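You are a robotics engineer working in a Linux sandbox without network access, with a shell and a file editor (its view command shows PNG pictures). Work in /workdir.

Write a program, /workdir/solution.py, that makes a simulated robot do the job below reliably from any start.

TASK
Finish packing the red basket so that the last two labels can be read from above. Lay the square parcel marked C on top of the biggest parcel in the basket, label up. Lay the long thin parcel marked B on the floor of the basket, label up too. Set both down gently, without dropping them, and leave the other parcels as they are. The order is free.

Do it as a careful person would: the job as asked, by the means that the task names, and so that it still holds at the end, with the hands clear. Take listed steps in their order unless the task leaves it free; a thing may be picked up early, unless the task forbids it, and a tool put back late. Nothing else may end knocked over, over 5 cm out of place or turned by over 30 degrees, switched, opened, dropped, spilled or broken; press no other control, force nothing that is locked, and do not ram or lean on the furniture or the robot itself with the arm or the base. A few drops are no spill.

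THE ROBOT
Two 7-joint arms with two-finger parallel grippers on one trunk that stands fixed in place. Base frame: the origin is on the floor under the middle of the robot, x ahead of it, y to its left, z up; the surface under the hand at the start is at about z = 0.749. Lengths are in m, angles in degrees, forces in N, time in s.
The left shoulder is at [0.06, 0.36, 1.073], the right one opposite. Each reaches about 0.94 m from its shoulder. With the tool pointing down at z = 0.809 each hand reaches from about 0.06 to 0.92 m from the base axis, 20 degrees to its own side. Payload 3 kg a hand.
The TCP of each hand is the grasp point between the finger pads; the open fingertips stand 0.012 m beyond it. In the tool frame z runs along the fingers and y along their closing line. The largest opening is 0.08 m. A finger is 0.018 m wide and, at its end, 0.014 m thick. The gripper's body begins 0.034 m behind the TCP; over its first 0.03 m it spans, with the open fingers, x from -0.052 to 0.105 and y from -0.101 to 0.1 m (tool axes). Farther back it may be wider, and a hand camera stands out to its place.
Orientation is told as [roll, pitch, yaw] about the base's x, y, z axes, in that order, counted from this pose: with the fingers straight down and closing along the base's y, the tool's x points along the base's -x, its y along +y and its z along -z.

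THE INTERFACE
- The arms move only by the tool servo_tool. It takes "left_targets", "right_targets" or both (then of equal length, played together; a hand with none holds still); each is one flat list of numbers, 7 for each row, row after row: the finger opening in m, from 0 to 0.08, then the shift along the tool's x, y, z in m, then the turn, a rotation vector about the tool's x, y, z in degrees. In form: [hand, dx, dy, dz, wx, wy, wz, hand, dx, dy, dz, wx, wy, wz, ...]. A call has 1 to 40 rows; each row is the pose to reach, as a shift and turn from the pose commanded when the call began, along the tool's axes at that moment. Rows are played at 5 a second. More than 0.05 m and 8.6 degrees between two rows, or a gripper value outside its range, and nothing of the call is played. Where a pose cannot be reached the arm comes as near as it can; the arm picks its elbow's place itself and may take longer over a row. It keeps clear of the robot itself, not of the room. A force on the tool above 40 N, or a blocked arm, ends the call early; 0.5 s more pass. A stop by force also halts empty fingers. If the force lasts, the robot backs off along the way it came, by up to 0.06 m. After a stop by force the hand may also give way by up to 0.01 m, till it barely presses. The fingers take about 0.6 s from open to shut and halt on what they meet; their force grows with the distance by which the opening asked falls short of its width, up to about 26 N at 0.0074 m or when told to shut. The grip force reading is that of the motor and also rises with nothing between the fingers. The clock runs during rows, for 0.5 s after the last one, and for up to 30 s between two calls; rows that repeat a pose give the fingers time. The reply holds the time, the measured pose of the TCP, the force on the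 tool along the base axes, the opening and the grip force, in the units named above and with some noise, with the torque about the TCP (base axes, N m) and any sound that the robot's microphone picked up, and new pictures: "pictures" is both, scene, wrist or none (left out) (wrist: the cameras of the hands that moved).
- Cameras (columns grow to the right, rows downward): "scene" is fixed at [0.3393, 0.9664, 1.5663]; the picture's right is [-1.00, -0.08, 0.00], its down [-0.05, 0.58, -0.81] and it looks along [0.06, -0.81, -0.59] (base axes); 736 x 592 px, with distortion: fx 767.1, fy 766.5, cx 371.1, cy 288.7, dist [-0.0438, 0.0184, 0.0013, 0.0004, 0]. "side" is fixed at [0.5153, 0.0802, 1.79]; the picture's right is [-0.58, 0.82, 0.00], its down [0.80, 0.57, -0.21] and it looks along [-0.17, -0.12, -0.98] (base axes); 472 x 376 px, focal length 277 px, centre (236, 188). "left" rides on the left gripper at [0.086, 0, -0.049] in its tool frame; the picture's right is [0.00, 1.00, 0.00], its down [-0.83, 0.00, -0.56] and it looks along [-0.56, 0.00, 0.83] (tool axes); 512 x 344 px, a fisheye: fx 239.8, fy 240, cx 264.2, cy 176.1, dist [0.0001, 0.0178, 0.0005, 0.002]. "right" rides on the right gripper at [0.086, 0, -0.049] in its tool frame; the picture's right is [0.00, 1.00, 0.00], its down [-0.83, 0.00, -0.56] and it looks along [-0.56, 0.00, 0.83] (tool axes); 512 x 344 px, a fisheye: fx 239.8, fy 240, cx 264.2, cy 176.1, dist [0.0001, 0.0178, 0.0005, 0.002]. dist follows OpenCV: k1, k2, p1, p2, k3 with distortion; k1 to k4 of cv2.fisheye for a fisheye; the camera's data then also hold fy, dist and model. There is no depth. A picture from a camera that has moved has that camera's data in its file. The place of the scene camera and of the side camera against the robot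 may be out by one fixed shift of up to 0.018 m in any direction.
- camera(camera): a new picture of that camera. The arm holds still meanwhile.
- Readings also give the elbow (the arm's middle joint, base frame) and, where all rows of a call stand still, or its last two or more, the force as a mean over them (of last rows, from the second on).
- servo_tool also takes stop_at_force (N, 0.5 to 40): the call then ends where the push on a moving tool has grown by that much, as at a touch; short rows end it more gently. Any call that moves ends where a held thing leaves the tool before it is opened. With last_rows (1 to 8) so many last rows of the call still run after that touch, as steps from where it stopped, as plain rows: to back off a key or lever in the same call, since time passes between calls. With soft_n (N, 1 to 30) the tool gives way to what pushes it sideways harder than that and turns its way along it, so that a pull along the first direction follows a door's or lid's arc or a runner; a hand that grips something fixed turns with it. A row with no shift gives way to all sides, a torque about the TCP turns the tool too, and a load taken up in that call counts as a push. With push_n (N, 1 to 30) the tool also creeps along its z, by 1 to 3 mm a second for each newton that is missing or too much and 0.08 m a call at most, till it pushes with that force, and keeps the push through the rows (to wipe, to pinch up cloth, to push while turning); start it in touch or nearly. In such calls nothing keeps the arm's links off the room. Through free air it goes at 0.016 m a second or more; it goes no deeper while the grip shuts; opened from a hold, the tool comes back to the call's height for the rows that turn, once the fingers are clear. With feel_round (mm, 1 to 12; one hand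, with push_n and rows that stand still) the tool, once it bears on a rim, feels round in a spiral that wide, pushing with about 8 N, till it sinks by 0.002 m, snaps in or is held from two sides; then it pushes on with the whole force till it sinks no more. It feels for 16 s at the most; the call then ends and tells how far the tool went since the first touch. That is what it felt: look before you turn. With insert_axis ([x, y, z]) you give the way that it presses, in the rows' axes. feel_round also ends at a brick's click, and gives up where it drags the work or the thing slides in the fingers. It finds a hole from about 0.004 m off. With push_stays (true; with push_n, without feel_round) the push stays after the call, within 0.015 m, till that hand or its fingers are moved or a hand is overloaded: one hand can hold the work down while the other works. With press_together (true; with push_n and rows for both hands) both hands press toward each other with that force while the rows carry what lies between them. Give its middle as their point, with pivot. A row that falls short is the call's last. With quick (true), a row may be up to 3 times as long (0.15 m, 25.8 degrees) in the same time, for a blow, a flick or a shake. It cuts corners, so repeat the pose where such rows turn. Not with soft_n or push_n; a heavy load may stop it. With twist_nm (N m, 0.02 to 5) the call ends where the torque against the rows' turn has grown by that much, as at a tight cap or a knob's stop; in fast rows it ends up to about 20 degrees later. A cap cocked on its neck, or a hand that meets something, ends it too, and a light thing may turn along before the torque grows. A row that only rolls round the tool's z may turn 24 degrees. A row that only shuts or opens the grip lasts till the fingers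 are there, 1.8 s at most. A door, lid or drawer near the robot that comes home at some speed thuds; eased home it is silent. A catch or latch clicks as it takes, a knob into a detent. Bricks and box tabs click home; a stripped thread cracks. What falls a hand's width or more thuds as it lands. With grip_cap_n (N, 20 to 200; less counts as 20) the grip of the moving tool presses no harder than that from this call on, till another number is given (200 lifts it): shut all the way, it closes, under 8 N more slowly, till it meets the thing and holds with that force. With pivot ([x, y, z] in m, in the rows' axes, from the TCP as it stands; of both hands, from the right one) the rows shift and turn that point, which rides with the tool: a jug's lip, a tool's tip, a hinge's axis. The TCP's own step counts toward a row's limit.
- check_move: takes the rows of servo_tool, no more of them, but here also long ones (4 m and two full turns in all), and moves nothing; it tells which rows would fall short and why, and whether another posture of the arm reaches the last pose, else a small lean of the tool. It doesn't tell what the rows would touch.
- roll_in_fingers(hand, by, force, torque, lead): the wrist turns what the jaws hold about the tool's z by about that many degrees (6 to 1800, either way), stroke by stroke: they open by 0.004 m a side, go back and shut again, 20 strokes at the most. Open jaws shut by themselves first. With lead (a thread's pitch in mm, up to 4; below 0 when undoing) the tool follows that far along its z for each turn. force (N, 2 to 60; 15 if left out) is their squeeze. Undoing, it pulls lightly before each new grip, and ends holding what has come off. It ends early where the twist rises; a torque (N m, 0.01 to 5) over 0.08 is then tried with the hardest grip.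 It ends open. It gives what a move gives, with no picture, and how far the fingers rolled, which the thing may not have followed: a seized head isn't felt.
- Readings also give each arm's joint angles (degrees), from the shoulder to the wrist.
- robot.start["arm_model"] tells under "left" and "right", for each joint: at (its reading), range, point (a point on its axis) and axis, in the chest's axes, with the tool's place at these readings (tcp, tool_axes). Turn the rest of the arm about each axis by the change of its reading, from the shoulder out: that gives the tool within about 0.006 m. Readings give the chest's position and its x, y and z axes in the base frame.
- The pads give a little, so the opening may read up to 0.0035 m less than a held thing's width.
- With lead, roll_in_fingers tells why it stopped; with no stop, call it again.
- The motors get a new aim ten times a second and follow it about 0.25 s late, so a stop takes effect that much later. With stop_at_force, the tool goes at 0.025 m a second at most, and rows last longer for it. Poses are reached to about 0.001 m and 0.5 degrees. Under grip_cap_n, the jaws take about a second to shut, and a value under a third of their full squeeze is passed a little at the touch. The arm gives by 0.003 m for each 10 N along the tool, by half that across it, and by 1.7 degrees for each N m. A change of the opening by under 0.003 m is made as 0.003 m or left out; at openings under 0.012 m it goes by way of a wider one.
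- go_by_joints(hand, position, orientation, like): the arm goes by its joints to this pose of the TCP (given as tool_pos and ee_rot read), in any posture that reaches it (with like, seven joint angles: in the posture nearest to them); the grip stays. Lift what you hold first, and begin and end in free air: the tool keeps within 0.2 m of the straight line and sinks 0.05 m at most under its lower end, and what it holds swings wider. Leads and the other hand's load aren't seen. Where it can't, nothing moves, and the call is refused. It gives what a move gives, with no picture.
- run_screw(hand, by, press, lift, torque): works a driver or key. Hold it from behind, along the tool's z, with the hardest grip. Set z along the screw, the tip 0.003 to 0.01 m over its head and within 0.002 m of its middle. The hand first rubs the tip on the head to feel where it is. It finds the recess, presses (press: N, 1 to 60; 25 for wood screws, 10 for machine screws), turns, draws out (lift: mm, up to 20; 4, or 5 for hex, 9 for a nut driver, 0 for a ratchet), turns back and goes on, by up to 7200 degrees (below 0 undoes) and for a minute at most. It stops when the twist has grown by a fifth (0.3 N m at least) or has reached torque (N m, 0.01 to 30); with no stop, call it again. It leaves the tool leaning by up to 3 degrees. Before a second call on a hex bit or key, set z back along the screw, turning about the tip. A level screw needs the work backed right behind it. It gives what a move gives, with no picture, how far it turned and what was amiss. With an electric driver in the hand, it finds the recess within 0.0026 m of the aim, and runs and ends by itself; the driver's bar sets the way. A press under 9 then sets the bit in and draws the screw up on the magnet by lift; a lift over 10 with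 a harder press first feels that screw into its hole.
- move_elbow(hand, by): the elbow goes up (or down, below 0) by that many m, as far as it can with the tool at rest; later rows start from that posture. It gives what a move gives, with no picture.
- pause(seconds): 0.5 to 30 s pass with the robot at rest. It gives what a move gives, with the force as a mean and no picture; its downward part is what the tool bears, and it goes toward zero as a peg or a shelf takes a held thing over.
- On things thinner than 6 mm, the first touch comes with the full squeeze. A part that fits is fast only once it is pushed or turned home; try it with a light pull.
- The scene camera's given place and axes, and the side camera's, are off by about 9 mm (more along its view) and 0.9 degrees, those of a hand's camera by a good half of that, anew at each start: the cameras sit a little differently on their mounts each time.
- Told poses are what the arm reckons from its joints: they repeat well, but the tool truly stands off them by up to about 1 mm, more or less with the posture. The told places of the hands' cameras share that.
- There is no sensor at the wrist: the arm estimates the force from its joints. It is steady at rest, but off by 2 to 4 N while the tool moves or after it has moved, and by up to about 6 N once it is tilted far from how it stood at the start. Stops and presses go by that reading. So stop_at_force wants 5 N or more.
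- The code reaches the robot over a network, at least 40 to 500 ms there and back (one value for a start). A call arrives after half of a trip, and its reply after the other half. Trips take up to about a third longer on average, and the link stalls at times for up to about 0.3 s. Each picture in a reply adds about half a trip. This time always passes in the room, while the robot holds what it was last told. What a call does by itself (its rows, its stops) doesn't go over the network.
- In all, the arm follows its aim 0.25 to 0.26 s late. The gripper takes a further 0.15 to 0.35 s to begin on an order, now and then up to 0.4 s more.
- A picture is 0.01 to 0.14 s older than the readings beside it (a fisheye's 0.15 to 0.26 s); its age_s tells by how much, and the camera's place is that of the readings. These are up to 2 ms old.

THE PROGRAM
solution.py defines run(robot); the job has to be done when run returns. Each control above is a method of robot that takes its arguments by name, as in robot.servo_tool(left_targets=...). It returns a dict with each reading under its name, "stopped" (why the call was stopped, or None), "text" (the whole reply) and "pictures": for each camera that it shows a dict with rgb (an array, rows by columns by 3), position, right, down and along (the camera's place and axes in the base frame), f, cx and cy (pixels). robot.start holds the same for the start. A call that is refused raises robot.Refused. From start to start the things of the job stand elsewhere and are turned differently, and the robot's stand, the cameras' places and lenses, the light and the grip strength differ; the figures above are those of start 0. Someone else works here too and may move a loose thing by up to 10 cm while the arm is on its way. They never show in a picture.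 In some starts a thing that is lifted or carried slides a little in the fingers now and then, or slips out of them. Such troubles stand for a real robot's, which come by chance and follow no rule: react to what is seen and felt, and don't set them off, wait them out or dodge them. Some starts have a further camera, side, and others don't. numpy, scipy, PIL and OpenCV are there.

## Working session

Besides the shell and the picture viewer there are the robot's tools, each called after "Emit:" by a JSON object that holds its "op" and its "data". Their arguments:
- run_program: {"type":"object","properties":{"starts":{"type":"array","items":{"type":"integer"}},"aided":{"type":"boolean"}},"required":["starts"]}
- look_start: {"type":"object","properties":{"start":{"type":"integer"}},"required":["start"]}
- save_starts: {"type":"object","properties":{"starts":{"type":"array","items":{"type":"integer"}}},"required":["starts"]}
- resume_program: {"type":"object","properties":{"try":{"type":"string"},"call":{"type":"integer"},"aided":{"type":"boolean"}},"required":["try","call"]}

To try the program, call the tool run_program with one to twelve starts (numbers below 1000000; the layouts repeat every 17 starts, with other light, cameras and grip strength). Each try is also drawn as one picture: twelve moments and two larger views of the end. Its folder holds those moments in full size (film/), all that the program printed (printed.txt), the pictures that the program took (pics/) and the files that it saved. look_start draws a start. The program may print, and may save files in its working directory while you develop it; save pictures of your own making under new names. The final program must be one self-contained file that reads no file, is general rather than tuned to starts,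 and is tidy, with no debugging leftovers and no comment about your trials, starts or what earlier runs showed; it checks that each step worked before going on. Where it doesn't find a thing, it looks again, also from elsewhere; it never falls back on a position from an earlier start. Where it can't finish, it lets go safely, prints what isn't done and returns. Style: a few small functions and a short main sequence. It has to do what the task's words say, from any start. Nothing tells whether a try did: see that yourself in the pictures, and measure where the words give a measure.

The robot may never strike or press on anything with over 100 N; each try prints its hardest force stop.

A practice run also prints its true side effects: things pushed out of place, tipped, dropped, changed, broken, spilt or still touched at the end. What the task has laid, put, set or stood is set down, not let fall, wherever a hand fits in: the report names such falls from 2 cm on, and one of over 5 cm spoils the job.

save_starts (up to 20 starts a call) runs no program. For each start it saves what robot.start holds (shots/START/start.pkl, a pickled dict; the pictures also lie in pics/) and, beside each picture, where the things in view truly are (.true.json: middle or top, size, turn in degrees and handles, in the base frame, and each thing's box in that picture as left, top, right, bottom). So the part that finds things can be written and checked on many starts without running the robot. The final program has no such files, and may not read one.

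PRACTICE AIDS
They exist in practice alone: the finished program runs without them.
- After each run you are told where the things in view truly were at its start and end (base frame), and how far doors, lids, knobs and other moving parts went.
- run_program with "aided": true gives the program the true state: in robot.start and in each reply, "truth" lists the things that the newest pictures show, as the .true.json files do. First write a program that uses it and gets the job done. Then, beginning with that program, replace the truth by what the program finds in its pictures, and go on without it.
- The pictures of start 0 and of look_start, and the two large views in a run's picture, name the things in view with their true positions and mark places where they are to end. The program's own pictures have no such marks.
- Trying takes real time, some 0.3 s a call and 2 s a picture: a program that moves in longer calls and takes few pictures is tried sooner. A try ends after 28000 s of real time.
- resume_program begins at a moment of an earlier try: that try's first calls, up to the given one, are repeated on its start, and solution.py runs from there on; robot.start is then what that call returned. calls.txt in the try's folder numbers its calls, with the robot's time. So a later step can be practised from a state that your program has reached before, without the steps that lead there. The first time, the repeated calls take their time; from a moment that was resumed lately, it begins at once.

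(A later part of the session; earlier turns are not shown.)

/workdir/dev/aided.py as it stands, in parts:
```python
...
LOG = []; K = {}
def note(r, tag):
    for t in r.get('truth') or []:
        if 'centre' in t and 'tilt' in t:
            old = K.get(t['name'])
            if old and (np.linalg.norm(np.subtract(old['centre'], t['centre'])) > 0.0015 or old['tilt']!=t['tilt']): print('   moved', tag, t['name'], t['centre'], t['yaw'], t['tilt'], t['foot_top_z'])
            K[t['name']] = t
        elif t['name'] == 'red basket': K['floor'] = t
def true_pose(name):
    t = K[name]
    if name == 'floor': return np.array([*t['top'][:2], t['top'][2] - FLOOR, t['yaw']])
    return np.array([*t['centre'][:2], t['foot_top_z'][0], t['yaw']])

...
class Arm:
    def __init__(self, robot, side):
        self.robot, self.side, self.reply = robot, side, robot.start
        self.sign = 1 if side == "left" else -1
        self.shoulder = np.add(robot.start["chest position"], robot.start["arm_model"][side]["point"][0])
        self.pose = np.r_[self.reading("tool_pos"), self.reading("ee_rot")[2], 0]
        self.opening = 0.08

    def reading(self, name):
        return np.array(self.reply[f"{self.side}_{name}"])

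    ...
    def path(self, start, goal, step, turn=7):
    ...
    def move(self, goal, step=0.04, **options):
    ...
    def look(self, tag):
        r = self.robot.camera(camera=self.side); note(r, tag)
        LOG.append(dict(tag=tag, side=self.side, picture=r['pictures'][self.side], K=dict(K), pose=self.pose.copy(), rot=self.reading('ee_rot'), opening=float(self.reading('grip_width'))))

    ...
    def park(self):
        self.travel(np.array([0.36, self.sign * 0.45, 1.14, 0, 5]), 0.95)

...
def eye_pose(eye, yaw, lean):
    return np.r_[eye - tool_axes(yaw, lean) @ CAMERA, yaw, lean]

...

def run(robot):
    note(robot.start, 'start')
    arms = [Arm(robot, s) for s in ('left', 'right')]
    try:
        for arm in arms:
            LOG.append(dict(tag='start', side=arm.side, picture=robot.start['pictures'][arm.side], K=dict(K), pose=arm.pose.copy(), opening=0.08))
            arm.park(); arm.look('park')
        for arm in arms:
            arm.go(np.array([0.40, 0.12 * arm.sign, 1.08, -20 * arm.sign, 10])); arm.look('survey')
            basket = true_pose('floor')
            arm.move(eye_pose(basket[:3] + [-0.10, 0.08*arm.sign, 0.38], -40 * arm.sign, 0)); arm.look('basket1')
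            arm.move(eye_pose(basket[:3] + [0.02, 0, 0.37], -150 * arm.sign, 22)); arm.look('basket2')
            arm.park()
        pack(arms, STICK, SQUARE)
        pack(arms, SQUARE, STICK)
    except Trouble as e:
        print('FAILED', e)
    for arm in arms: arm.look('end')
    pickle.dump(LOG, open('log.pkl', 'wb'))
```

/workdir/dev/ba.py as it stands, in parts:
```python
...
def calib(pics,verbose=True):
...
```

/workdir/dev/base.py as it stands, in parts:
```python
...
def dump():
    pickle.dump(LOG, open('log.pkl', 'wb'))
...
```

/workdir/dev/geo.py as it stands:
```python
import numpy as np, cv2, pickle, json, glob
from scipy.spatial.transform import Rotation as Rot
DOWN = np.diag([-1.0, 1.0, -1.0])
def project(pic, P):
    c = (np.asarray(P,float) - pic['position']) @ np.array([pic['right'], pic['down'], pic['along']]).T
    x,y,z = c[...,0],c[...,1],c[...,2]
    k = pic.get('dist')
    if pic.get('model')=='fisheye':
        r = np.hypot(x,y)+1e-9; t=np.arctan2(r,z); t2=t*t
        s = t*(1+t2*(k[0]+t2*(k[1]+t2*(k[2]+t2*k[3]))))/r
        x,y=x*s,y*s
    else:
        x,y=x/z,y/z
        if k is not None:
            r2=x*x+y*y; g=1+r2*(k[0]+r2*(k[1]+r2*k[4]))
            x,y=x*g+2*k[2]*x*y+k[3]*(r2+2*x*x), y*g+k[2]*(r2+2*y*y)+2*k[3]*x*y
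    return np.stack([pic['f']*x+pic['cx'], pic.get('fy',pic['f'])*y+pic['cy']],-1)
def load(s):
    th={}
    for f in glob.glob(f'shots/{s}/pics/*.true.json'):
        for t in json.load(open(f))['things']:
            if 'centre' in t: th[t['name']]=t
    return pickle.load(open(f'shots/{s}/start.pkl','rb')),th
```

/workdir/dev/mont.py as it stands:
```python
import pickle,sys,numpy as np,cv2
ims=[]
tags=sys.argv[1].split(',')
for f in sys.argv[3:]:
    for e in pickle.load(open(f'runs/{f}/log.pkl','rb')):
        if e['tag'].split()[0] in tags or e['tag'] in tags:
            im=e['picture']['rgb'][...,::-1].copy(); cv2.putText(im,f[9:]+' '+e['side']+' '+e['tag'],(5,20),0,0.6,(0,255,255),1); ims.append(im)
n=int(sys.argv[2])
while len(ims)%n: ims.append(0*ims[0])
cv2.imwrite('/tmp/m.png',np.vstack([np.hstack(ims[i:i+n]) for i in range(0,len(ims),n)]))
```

View /tmp/a.png

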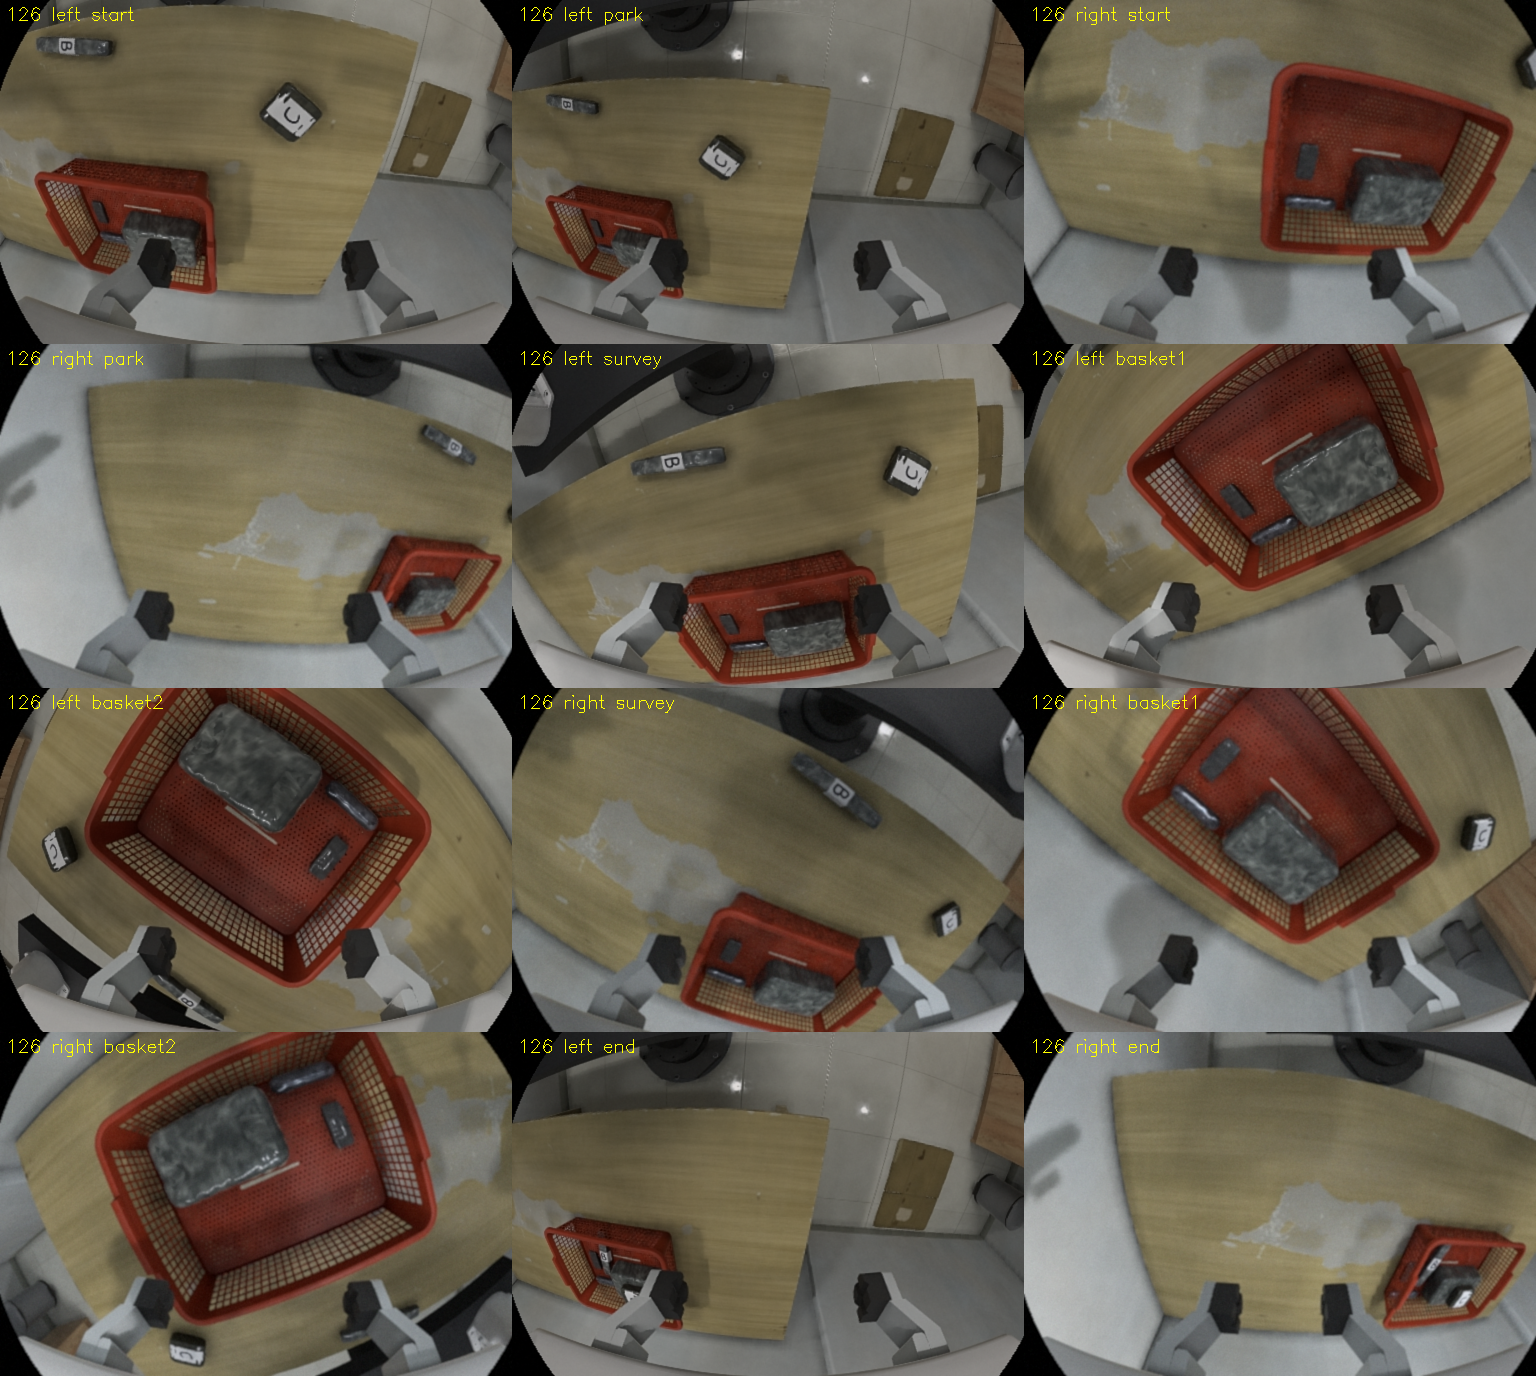

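View /tmp/m.png

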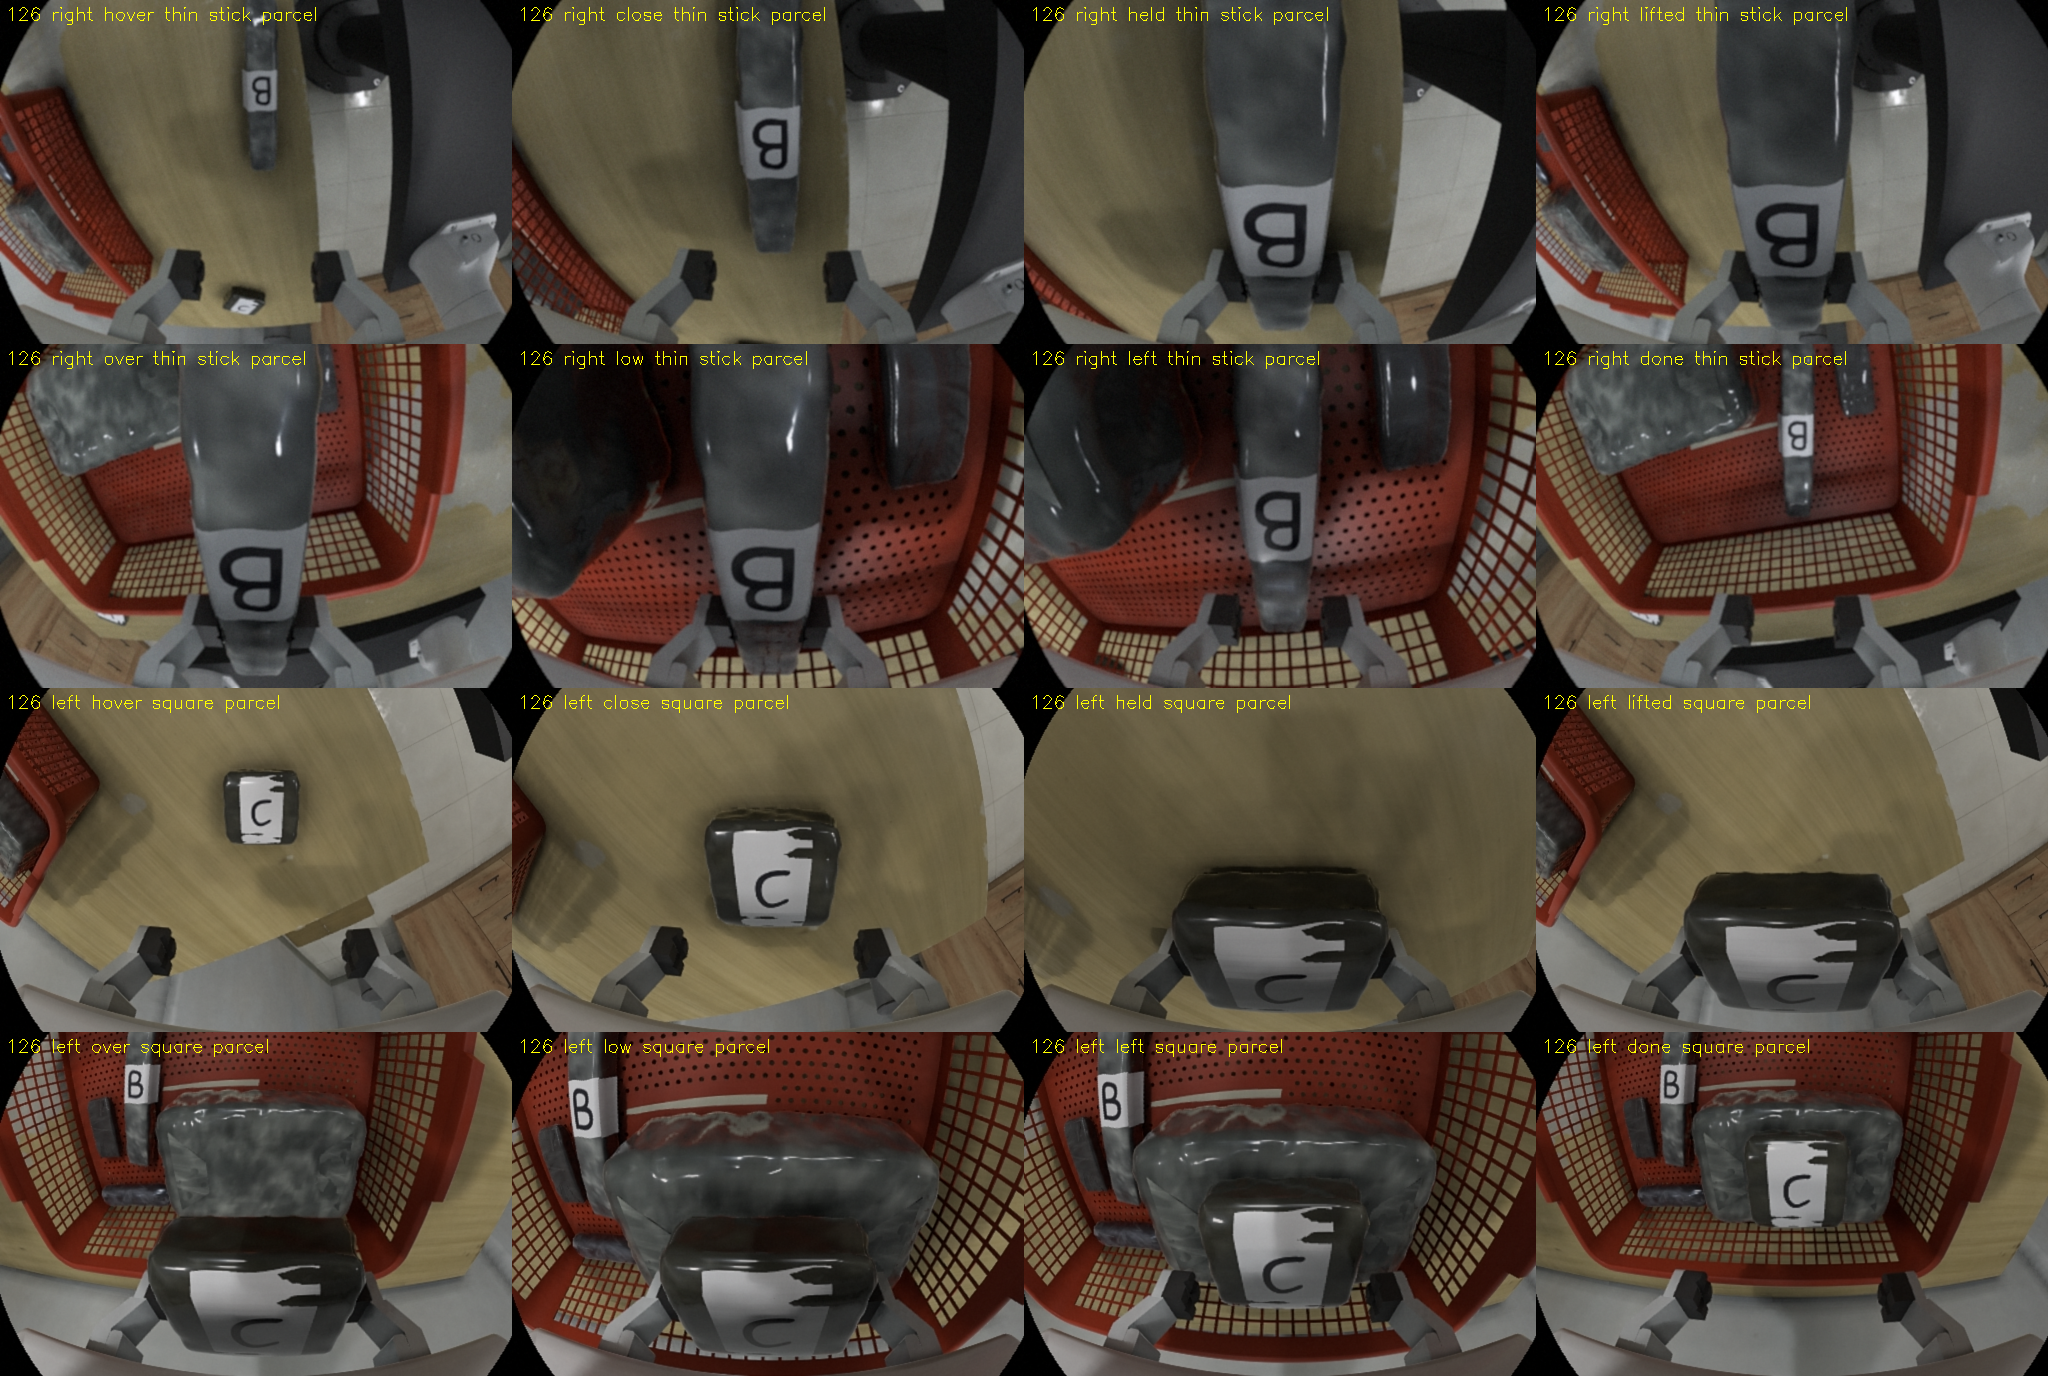

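```bash
cd /workdir && cat > dev/t2.py <<'E'
import sys; sys.path.insert(0,'dev')
from ba import *
import time
out={}
for f in sorted(glob.glob('runs/00[56]*/log.pkl')):
    L=pickle.load(open(f,'rb'))
    for c in ('left','right'):
        E=[e for e in L if e['side']==c]
        print(f[5:17],c[0],end=' ')
        m=calib([e['picture'] for e in E if e['tag'].split()[0] not in('held','end')]); out[f,c]=m
        print('          5   ',end=' ')
        m5=calib([e['picture'] for e in E[:5]],False); d=m5-m; print('diff',(d[:3]*1000).round(1),np.degrees(d[3:]).round(2))
pickle.dump(out,open('dev/mounts2.pkl','wb'))
E
time python dev/t2.py
```

```text
005_start103 l 877 0.35 [-1.5  1.1 -3.8] [ 0.3  -0.37 -0.01] sd [0.18 0.41 0.84] [0.02 0.02 0.03]
          5    diff [ 1.2 -0.9  3.1] [ 0.09 -0.09  0.01]
005_start103 r 715 0.35 [-4.7  4.6 -3.2] [0.15 0.38 0.32] sd [0.18 0.3  0.26] [0.04 0.03 0.02]
          5    diff [-0.1 -3.5  6.5] [-0.13 -0.12  0.01]
005_start104 l 498 0.36 [-5.9  1.8 -1. ] [ 0.25  0.16 -0.09] sd [0.2  0.49 0.61] [0.03 0.03 0.03]
          5    diff [ 0.1  0.9 -0.4] [-0.01 -0.1   0.03]
005_start104 r 1406 0.34 [-2.1  5.2 -1.4] [-0.08 -0.39  0.08] sd [0.13 0.23 0.24] [0.02 0.02 0.01]
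          5    diff [-0.1 -0.7  0.5] [-0.1   0.03 -0.01]
005_start105 l 658 0.37 [-0.8 -1.8  2.4] [-0.54  0.15 -0.06] sd [0.18 0.52 1.16] [0.02 0.03 0.03]
          5    diff [-1.   1.9 -5.5] [-0.05  0.07 -0.04]
005_start105 r 860 0.32 [0.2 1.  4.7] [-0.05  0.38  0.38] sd [0.15 0.16 0.46] [0.03 0.02 0.02]
          5    diff [ 0.5  1.9 -3.8] [-0.03  0.08 -0.  ]
005_start106 l 730 0.41 [ 3.9  2.1 -0.5] [-0.2   0.23 -0.31] sd [0.19 0.49 1.08] [0.03 0.02 0.03]
          5    diff [ 1.1 -2.4  1.7] [-0.02  0.06 -0.17]
005_start106 r 799 0.37 [-0.7  1.3  3.8] [-0.13  0.41  0.4 ] sd [0.18 0.3  0.26] [0.03 0.03 0.02]
          5    diff [-0.1 -0.8  4.5] [ 0.04  0.03 -0.1 ]
005_start107 l 635 0.36 [-2.6 -0.1  4.4] [0.48 0.56 0.6 ] sd [0.2  0.43 0.56] [0.03 0.03 0.03]
          5    diff [ 1.2 -1.3  4.2] [ 0.09 -0.1  -0.02]
005_start107 r 622 0.38 [-6.8 -1.4  0.8] [-0.62  0.16  0.08] sd [0.21 0.42 0.3 ] [0.05 0.03 0.02]
          5    diff [-0.9 -1.   0.7] [-0.11  0.1  -0.01]
005_start110 l 828 0.37 [ 4.4  1.3 -4.8] [ 0.09 -0.27 -0.12] sd [0.21 0.61 1.25] [0.02 0.03 0.03]
          5    diff [ 2.1 -0.9  2.9] [ 0.07 -0.16 -0.1 ]
005_start110 r 830 0.33 [ 0.8  0.7 -7.4] [-0.04  0.33 -0.07] sd [0.18 0.28 0.29] [0.03 0.03 0.02]
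          5    diff [ 2.3  3.9 -5.1] [ 0.17 -0.08 -0.08]
005_start111 l 375 0.41 [-4.8  4.2 -4.7] [-0.26  0.17 -0.14] sd [0.34 0.48 1.07] [0.04 0.05 0.04]
          5    diff [0.5 0.8 0.1] [ 0.1  -0.09 -0.  ]
005_start111 r 726 0.33 [ 2.4  2.2 -3.1] [-0.48 -0.38 -0.4 ] sd [0.23 0.59 1.08] [0.04 0.03 0.03]
          5    diff [ 0.6 -0.1 -1.9] [-0.09 -0.11  0.01]
006_start108 l 686 0.39 [0.2 0.1 2.8] [ 0.31 -0.24  0.41] sd [0.22 0.29 0.71] [0.03 0.03 0.03]
          5    diff [ 1.  -1.1  4. ] [ 0.18 -0.01 -0.02]
006_start108 r 533 0.41 [-6.6 -0.2 -0.1] [-0.13 -0.39  0.68] sd [0.29 0.47 0.35] [0.05 0.04 0.03]
          5    diff [ 0.6  1.1 -0.6] [0.17 0.01 0.07]
006_start113 l 713 0.34 [ 2.7  3.3 16.8] [ 0.24 -0.06  0.11] sd [0.18 0.42 0.91] [0.02 0.03 0.03]
          5    diff [ 0.1  0.6 -0.5] [ 0.06 -0.05 -0.01]
006_start113 r 543 0.34 [ 1.6 -1.8  2.1] [0.37 0.32 0.29] sd [0.23 0.41 0.27] [0.05 0.04 0.03]
          5    diff [-0.6 -0.1  1.8] [-0.12  0.18 -0.02]
006_start125 l 623 0.34 [ 0.1 -7.3  3.9] [-0.1   0.   -0.15] sd [0.22 0.31 0.65] [0.04 0.03 0.03]
          5    diff [ 1.  -0.4  0.3] [-0.03 -0.15 -0.06]
006_start125 r 525 0.38 [ 3.4  2.6 -2.1] [-0.56  0.17  0.3 ] sd [0.23 0.45 0.34] [0.05 0.04 0.03]
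          5    diff [1.2 1.8 0.7] [ 0.1  -0.02 -0.09]
006_start126 l 864 0.34 [ 3.3  1.7 -6.1] [-0.55 -0.08 -0.23] sd [0.21 0.38 0.83] [0.02 0.03 0.03]
          5    diff [1.1 0.3 0.8] [ 0.19 -0.07 -0.1 ]
006_start126 r 704 0.34 [ 3.3  0.7 -0.9] [ 0.03 -0.41 -0.16] sd [0.17 0.32 0.3 ] [0.03 0.03 0.03]
          5    diff [ 0.7  1.5 -2.4] [-0.05  0.04 -0.01]
006_start129 l 292 0.44 [1.5 0.2 3.6] [-0.53  0.33 -0.2 ] sd [0.37 0.59 1.42] [0.06 0.04 0.04]
          5    diff [ 2.  -0.5 -1. ] [ 0.05 -0.15 -0.25]
006_start129 r 708 0.3 [ 2.5 -0.1  6.1] [ 0.69  0.03 -0.18] sd [0.16 0.29 0.22] [0.03 0.03 0.02]
          5    diff [ 0.4  1.  -1.6] [ 0.08 -0.03  0.01]
006_start130 l 726 0.39 [0.7 0.3 6.1] [ 0.23 -0.05  0.16] sd [0.19 0.39 0.74] [0.02 0.03 0.03]
          5    diff [-1.4  2.  -3.3] [-0.13 -0.02  0.09]
006_start130 r 672 0.4 [ 1.5 -2.6  6.5] [0.18 0.73 0.18] sd [0.14 0.25 0.28] [0.03 0.02 0.03]
          5    diff [0.7 0.5 3.9] [ 0.17  0.01 -0.15]
006_start131 l 425 0.37 [ 1.8  0.6 -1.8] [-0.15  0.53 -0.21] sd [0.3  0.71 1.46] [0.04 0.03 0.05]
          5    diff [ 0.   0.9 -0.9] [ 0.07 -0.02 -0.03]
006_start131 r 799 0.32 [ 3.2  4.1 12.2] [-0.24 -0.23  0.08] sd [0.17 0.3  0.31] [0.03 0.03 0.02]
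          5    diff [0.4 0.6 0.9] [ 0.04  0.03 -0.04]
006_start132 l 1796 0.32 [1.1 8.1 3.3] [0.21 0.25 0.52] sd [0.08 0.11 0.18] [0.02 0.01 0.02]
          5    diff [ 0.5  1.8 -0.3] [ 0.2  -0.13 -0.1 ]
006_start132 r 202 0.27 [3.2 4.2 4.6] [-0.33  0.11 -0.12] sd [0.68 1.63 3.1 ] [0.08 0.06 0.03]
          5    diff [0. 0. 0.] [0. 0. 0.]
006_start133 l 803 0.33 [-1.2  0.1  1.6] [ 0.02  0.54 -0.1 ] sd [0.16 0.34 0.69] [0.02 0.03 0.02]
          5    diff [ 0.   0.4 -0.6] [-0.02 -0.05 -0.01]
006_start133 r 789 0.33 [-4.6  2.7  8.1] [ 0.04 -0.43 -0.53] sd [0.15 0.26 0.26] [0.03 0.03 0.02]
          5    diff [ 0.3  0.7 -0.4] [ 0.03  0.01 -0.02]
006_start134 l 757 0.37 [ 1.6 -1.8  0.9] [ 0.21 -0.11  0.12] sd [0.18 0.43 0.92] [0.02 0.02 0.03]
          5    diff [-1.2 -0.3 -0.5] [-0.15  0.11  0.05]
006_start134 r 659 0.38 [ 3.2 -2.5 -4.2] [0.01 0.16 0.71] sd [0.23 0.37 0.29] [0.04 0.03 0.03]
          5    diff [-1.6 -2.3  6.5] [-0.12  0.25 -0.01]
006_start136 l 695 0.38 [-2.3 -2.1  1.8] [-0.17  0.4   0.03] sd [0.22 0.54 1.13] [0.02 0.03 0.04]
          5    diff [ 0.4 -0.1  0.9] [-0.02 -0.11  0.05]
006_start136 r 563 0.36 [5.1 3.7 6.1] [ 0.78 -0.12 -0.37] sd [0.23 0.35 0.3 ] [0.04 0.03 0.02]
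          5    diff [ 2.1  3.2 -7.8] [-0.07 -0.05 -0.05]
006_start137 l 731 0.4 [-1.6 -5.3  8.1] [-0.57  0.16  0.54] sd [0.18 0.5  1.01] [0.02 0.02 0.03]
          5    diff [ 0.4  2.8 -4.7] [ 0.15 -0.15 -0.15]
006_start137 r 663 0.34 [3.2 1.4 3.8] [-0.62 -0.07  0.17] sd [0.21 0.28 0.28] [0.03 0.03 0.03]
          5    diff [ 1.2  2.2 -1.8] [-0.07  0.01 -0.04]
real	2m4.388s
user	3m18.016s
sys	0m2.152s
```

```bash
cd /workdir && python - <<'E'
import pickle
s=pickle.load(open('shots/0/start.pkl','rb'))
print(s['arm_model']['left']['range']); print(s['arm_model']['right']['range'])
print({k:v for k,v in s['pictures']['left'].items() if k!='rgb'})
a=open('dev/aided.py').read()
i=a.index('def run(robot)')
a=a[:i]+'''def run(robot):
    note(robot.start, 'start')
    arms = [Arm(robot, s) for s in ('left', 'right')]
    for arm in arms:
        LOG.append(dict(tag='start', side=arm.side, picture=robot.start['pictures'][arm.side], K=dict(K), pose=arm.pose.copy(), opening=0.08))
        arm.park(); arm.look('park')
    for arm in arms:
        for p in [(0.42,0.38,1.02,-20,35),(0.40,0.10,1.02,-30,25),(0.48,0.20,1.03,-30,-10),(0.56,0.30,1.03,-90,10),(0.56,0.12,1.02,-170,50),(0.52,0.2,1.04,-180,0)]:
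            arm.move(np.multiply(p,[1,arm.sign,1,arm.sign,1])); arm.look('survey'); print(arm.reading('joint angles'))
        basket = true_pose('floor')
        arm.move(eye_pose(basket[:3] + [0.02, 0, 0.39], -175 * arm.sign, 24)); arm.look('basket2')
        arm.park()
    pickle.dump(LOG, open('log.pkl', 'wb'))
'''
open('solution.py','w').write(a)
E
```

```text
[[-164.0, 164.0], [-99.0, 99.0], [-164.0, 164.0], [6.0, 174.0], [-164.0, 164.0], [-33.0, 179.0], [-209.0, 119.0]]
[[-164.0, 164.0], [-99.0, 99.0], [-164.0, 164.0], [6.0, 174.0], [-164.0, 164.0], [-33.0, 179.0], [-209.0, 119.0]]
{'position': array([0.473 , 0.2071, 1.0931]), 'right': array([2.5e-03, 1.0e+00, 3.0e-04]), 'down': array([ 0.8264, -0.0022,  0.563 ]), 'along': array([ 0.563 , -0.0011, -0.8264]), 'f': 239.8, 'cx': 264.2, 'cy': 176.1, 'fy': 240.0, 'dist': array([0.0001, 0.0178, 0.0005, 0.002 ]), 'model': 'fisheye', 'age_s': 0.208}
```

Emit:
{"op": "run_program", "data": {"starts": [5,6,113,129,136,110], "aided": true}}

```text
start 5: the program ran to its end; ended at 53 s after 34 calls; force stops 0; side effects: none; picture: runs/007_start5/film.png
truly, at the start (base frame, m): square parcel middle [0.432, 0.032, 0.758], turned 132.0 degrees; big parcel middle [0.727, 0.041, 0.778], turned -98.0 degrees; thin stick parcel middle [0.334, -0.498, 0.754], turned -136.0 degrees; red basket top [0.66, -0.004, 0.746], turned -98.0 degrees; tiny parcel middle [0.667, -0.131, 0.753], turned -9.0 degrees
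truly, at the end (base frame, m): square parcel middle [0.432, 0.032, 0.758], turned 132.0 degrees; big parcel middle [0.727, 0.041, 0.778], turned -98.0 degrees; thin stick parcel middle [0.334, -0.498, 0.754], turned -136.0 degrees; red basket top [0.66, -0.004, 0.746], turned -98.0 degrees
[ 29.9  -8.4 -26.8 133.3 -12.4  88.9 -11.2]
[ 44.1  -2.1  -7.8 126.2   2.4  80.8   5.6]
[ 39.8 -19.8 -19.5 148.1  -7.3  40.6  -4.3]
[ 41.1  -4.4 -30.9 129.1 -14.3  57.5 -71.7]
[ 46.3  -2.8 -18.2 137.7 -87.9  29.3 -66.6]
[  59.2  -10.7  -39.1  132.8   -7.6   55.7 -155.3]
[  1.5  -7.5   0.8 133.6  -9.9  87.8 -13.8]
[ 18.1  -2.6  18.1 126.4   3.4  80.9   4.3]
[ 12.7 -18.6   7.8 147.7   6.1  41.2 -13.7]
[ 11.3  -3.9  -1.6 129.5 -12.   56.4 -73.6]
[ 18.4  -2.8   9.2 137.8 -86.4  27.8 -67.2]
[  27.5   -8.3   -8.2  132.9   -1.3   55.2 -160.1]

start 6: the program ran to its end; ended at 69 s after 34 calls; force stops 0; side effects: none; picture: runs/007_start6/film.png
truly, at the start (base frame, m): square parcel middle [0.316, 0.335, 0.771], turned 49.0 degrees; big parcel middle [0.737, 0.111, 0.791], turned -88.0 degrees; thin stick parcel middle [0.396, -0.405, 0.767], turned -163.0 degrees; red basket top [0.679, 0.055, 0.759], turned -87.0 degrees; red basket middle [0.679, 0.055, 0.815], turned -87.0 degrees; tiny parcel middle [0.709, -0.069, 0.766], turned 2.0 degrees; short roll parcel middle [0.796, -0.044, 0.77], turned -88.0 degrees
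truly, at the end (base frame, m): square parcel middle [0.316, 0.335, 0.771], turned 49.0 degrees; big parcel middle [0.737, 0.111, 0.791], turned -88.0 degrees; thin stick parcel middle [0.396, -0.405, 0.767], turned -163.0 degrees; red basket top [0.679, 0.055, 0.759], turned -87.0 degrees
[  4.6  -7.7  -2.1 133.6 -10.   87.8 -14.2]
[ 20.8  -1.7  15.3 125.8   2.9  81.2   5. ]
[ 15.2 -18.8   5.1 148.    5.3  40.7 -13.4]
[ 14.   -3.7  -4.1 129.2 -12.1  57.  -73.2]
[ 20.7  -2.9   6.8 137.9 -87.   27.7 -66.6]
[  29.9   -8.3  -10.4  132.8   -1.9   55.3 -159.6]
[  4.6  -7.4  -2.  133.4 -10.3  88.1 -14. ]
[ 20.7  -2.2  15.3 126.2   3.3  80.7   4.8]
[ 15.3 -18.6   5.1 148.    5.   40.5 -13.4]
[ 14.1  -3.7  -4.2 129.  -12.2  57.2 -73.5]
[ 21.   -2.7   6.8 137.7 -86.4  28.1 -67. ]
[  29.8   -8.3  -10.5  132.9   -1.5   55.3 -160.1]

start 113: the program ran to its end; ended at 62 s after 34 calls; force stops 0; side effects: none; picture: runs/007_start113/film.png
truly, at the start (base frame, m): square parcel middle [0.367, 0.187, 0.76], turned -55.0 degrees; big parcel middle [0.801, 0.041, 0.78], turned -85.0 degrees; thin stick parcel middle [0.422, -0.205, 0.756], turned 118.0 degrees; red basket top [0.747, -0.018, 0.748], turned -85.0 degrees; red basket middle [0.747, -0.018, 0.804], turned -85.0 degrees
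truly, at the end (base frame, m): square parcel middle [0.367, 0.187, 0.76], turned -55.0 degrees; big parcel middle [0.801, 0.041, 0.78], turned -85.0 degrees; thin stick parcel middle [0.422, -0.205, 0.756], turned 118.0 degrees; red basket top [0.747, -0.018, 0.748], turned -85.0 degrees
truly, parts that move: left drawer of the table slides from 0 (shut) to 310 (open) mm: 0 at the start, 0 to 0 on the way, 0 at the end; right drawer of the table slides from 0 (shut) to 310 (open) mm: 0 at the start, 0 to 0 on the way, 0 at the end
[  3.2  -7.7  -0.7 133.7 -10.2  87.9 -14.3]
[ 19.5  -1.8  16.6 125.9   2.9  80.8   5.1]
[ 14.2 -18.5   6.3 147.9   6.   40.8 -13.9]
[ 12.7  -3.8  -2.9 129.2 -12.   57.2 -73.5]
[ 19.5  -2.8   7.9 137.8 -87.2  27.5 -66.7]
[  28.5   -8.5   -9.1  133.    -1.6   55.4 -159.3]
[  7.6  -7.7  -5.  133.5 -10.5  88.  -13.5]
[ 23.6  -1.9  12.5 125.9   2.8  81.    5.1]
[ 17.8 -18.5   2.5 147.9   4.3  40.9 -12.8]
[ 16.5  -4.   -6.7 129.5 -12.6  56.7 -72.9]
[ 23.2  -2.7   4.3 137.7 -86.9  27.7 -67.2]
[  32.    -8.7  -12.5  133.2   -2.1   55.2 -159.1]

start 129: the program ran to its end; ended at 56 s after 34 calls; force stops 0; side effects: none; picture: runs/007_start129/film.png
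truly, at the start (base frame, m): square parcel middle [0.275, 0.221, 0.776], turned -17.0 degrees; big parcel middle [0.712, 0.137, 0.796], turned -93.0 degrees; thin stick parcel middle [0.359, -0.368, 0.772], turned -19.0 degrees; red basket top [0.65, 0.086, 0.764], turned -92.0 degrees; red basket middle [0.65, 0.086, 0.82], turned -92.0 degrees; tiny parcel middle [0.669, -0.04, 0.771], turned -3.0 degrees
truly, at the end (base frame, m): square parcel middle [0.275, 0.221, 0.776], turned -17.0 degrees; big parcel middle [0.712, 0.137, 0.796], turned -93.0 degrees; thin stick parcel middle [0.359, -0.368, 0.772], turned -19.0 degrees; red basket top [0.65, 0.086, 0.764], turned -92.0 degrees
[  2.7  -7.7  -0.2 133.8 -10.3  87.7 -14.1]
[ 19.1  -2.3  17.  126.2   3.2  80.6   4.7]
[ 13.7 -18.5   6.9 147.8   5.6  41.  -13.5]
[ 12.3  -3.8  -2.6 129.3 -11.7  56.8 -73.8]
[ 19.2  -2.6   8.2 137.7 -87.   27.6 -66.8]
[  28.3   -8.5   -8.7  133.1   -2.    55.4 -159.3]
[  7.9  -7.5  -5.2 133.5 -10.9  88.  -13.4]
[ 23.8  -2.2  12.2 126.    3.3  80.9   5.1]
[ 18.  -18.3   2.4 147.7   4.   40.9 -12.6]
[ 16.7  -3.9  -6.9 129.3 -12.3  56.8 -73.2]
[ 23.4  -2.8   4.2 137.9 -87.   27.6 -67. ]
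[  32.    -8.5  -12.5  133.1   -2.3   55.2 -159.2]

start 136: the program ran to its end; ended at 55 s after 34 calls; force stops 0; side effects: none; picture: runs/007_start136/film.png
truly, at the start (base frame, m): square parcel middle [0.303, 0.067, 0.763], turned -167.0 degrees; big parcel middle [0.747, 0.141, 0.783], turned -96.0 degrees; thin stick parcel middle [0.517, -0.316, 0.759], turned -100.0 degrees; red basket top [0.683, 0.093, 0.751], turned -95.0 degrees; red basket middle [0.683, 0.093, 0.807], turned -95.0 degrees
truly, at the end (base frame, m): square parcel middle [0.303, 0.067, 0.763], turned -167.0 degrees; big parcel middle [0.747, 0.141, 0.783], turned -96.0 degrees; thin stick parcel middle [0.517, -0.316, 0.759], turned -100.0 degrees; red basket top [0.683, 0.093, 0.751], turned -95.0 degrees
[  4.1  -7.6  -1.6 133.5 -10.3  87.9 -13.7]
[ 20.4  -2.3  15.7 126.3   3.3  80.7   4.7]
[ 15.  -18.6   5.4 147.7   5.4  41.2 -13.6]
[ 13.6  -3.9  -3.7 129.3 -12.1  56.8 -73. ]
[ 20.3  -3.    7.2 138.  -87.1  27.6 -66.8]
[  29.6   -8.5  -10.2  133.1   -1.8   55.1 -159.5]
[  3.6  -7.5  -1.3 133.6 -10.1  87.9 -14. ]
[ 20.1  -2.2  16.2 126.3   2.9  80.6   4.9]
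[ 14.5 -18.5   5.9 147.6   5.5  41.5 -13.5]
[ 13.1  -3.8  -3.2 129.3 -12.4  56.7 -73.3]
[ 20.   -2.9   7.7 137.8 -86.5  28.1 -66.9]
[  29.    -8.4   -9.7  133.    -1.4   55.3 -160.2]

start 110: the program ran to its end; ended at 57 s after 34 calls; force stops 0; side effects: none; picture: runs/007_start110/film.png
truly, at the start (base frame, m): square parcel middle [0.331, 0.158, 0.769], turned 42.0 degrees; big parcel middle [0.695, 0.148, 0.789], turned -95.0 degrees; thin stick parcel middle [0.461, -0.235, 0.765], turned -11.0 degrees; red basket top [0.631, 0.099, 0.757], turned -94.0 degrees; red basket middle [0.631, 0.099, 0.813], turned -94.0 degrees; tiny parcel middle [0.646, -0.028, 0.764], turned -5.0 degrees; short roll parcel middle [0.735, -0.013, 0.768], turned -95.0 degrees
truly, at the end (base frame, m): square parcel middle [0.331, 0.158, 0.769], turned 42.0 degrees; big parcel middle [0.695, 0.148, 0.789], turned -95.0 degrees; thin stick parcel middle [0.461, -0.235, 0.765], turned -11.0 degrees; red basket top [0.631, 0.099, 0.757], turned -94.0 degrees
[  2.   -7.4   0.4 133.4 -10.1  88.  -14.3]
[ 18.4  -2.1  17.6 126.1   3.1  80.7   5.2]
[ 13.2 -18.7   7.3 147.9   6.2  40.9 -14. ]
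[ 11.8  -3.4  -2.  128.8 -11.7  57.2 -73.9]
[ 18.8  -2.8   8.9 137.8 -87.   28.1 -66.7]
[  28.1   -8.3   -8.8  132.9   -1.2   55.2 -159.7]
[ 10.3  -7.7  -7.7 133.7 -10.8  87.8 -13.2]
[ 26.1  -2.3  10.  126.3   3.   80.6   4.8]
[ 22.2 -18.4  -1.8 147.8   1.6  40.9 -10.5]
[ 21.3  -4.  -11.4 129.4 -12.7  56.9 -73. ]
[ 27.8  -2.6   0.  137.7 -87.5  28.1 -66.7]
[  36.1   -8.6  -16.7  132.9   -2.5   55.4 -158.8]
```

```bash
cd /workdir && python dev/mont.py park,survey,basket2 4 007_start6; cat > dev/t2.py <<'E'
import sys; sys.path.insert(0,'dev')
from ba import *
M1=pickle.load(open('dev/mounts.pkl','rb'));M2=pickle.load(open('dev/mounts2.pkl','rb'))
for (f,c),m in M2.items(): M1[int(f.split('start')[1].split('/')[0]),c]=m
pickle.dump(M1,open('dev/mounts3.pkl','wb'))
for f in sorted(glob.glob('runs/007*/log.pkl')):
    L=pickle.load(open(f,'rb')); s=int(f.split('start')[1].split('/')[0])
    for c in ('left','right'):
        E=[e for e in L if e['side']==c]
        print(s,c[0],end=' ')
        m5=calib([e['picture'] for e in E[:-1]]); d=m5-M1[s,c]; print('         diff',(d[:3]*1000).round(1),np.degrees(d[3:]).round(2))
E
time python dev/t2.py
```

```text
110 l 263 0.36 [ 5.2  1.8 -3.2] [ 0.17 -0.39 -0.14] sd [0.27 0.36 0.27] [0.05 0.03 0.03]
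         diff [0.7 0.4 1.7] [ 0.08 -0.12 -0.02]
110 r 820 0.31 [ 1.   1.  -7.3] [-0.03  0.35 -0.2 ] sd [0.14 0.24 0.15] [0.03 0.02 0.01]
         diff [0.3 0.3 0.1] [ 0.01  0.02 -0.14]
113 l 249 0.33 [ 3.2  3.6 16.3] [ 0.19 -0.13  0.17] sd [0.32 0.33 0.36] [0.04 0.03 0.03]
         diff [ 0.5  0.4 -0.5] [-0.05 -0.06  0.07]
113 r 451 0.33 [ 1.4 -1.9  3. ] [0.32 0.4  0.24] sd [0.17 0.27 0.2 ] [0.03 0.02 0.02]
         diff [-0.2 -0.1  0.9] [-0.05  0.08 -0.05]
129 l 227 0.38 [2.6 0.4 4.1] [-0.49  0.16 -0.2 ] sd [0.34 0.46 0.38] [0.07 0.04 0.04]
         diff [1.1 0.3 0.5] [ 0.04 -0.17 -0.  ]
129 r 716 0.34 [ 4.3 -0.7  7.1] [ 0.67 -0.16 -0.22] sd [0.21 0.27 0.16] [0.03 0.03 0.02]
         diff [ 1.8 -0.6  1.1] [-0.02 -0.19 -0.04]
136 l 198 0.38 [-1.7 -1.6 -2.1] [-0.37  0.27  0.18] sd [0.39 0.48 0.34] [0.07 0.04 0.04]
         diff [ 0.6  0.5 -3.9] [-0.2  -0.14  0.15]
136 r 617 0.34 [6.  3.9 6.4] [ 0.78 -0.26 -0.41] sd [0.18 0.25 0.16] [0.03 0.02 0.02]
         diff [0.9 0.1 0.3] [ 0.   -0.14 -0.04]
5 l 146 0.41 [-0.1  1.7  4.5] [0.06 0.29 0.05] sd [0.49 0.62 0.32] [0.08 0.06 0.04]
         diff [ 0.  -0.8 -1.1] [-0.09 -0.02  0.15]
5 r 319 0.37 [ 1.9  2.6 -0.2] [ 0.03 -0.08 -0.35] sd [0.3  0.4  0.25] [0.06 0.03 0.03]
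         diff [-0.   2.7  1.6] [ 0.51  0.   -0.28]
6 l 220 0.35 [7.1 2.1 3.6] [ 0.33 -0.09 -0.09] sd [0.34 0.35 0.32] [0.05 0.04 0.04]
         diff [ 0.6 -0.7  0.5] [-0.06 -0.06  0.17]
6 r 410 0.33 [-0.2  7.3 -6.6] [-0.67 -0.08 -1.03] sd [0.26 0.29 0.23] [0.04 0.03 0.02]
         diff [0.4 0.1 1.8] [ 0.09 -0.03 -0.04]
real	0m8.097s
user	0m11.610s
sys	0m0.337s
```

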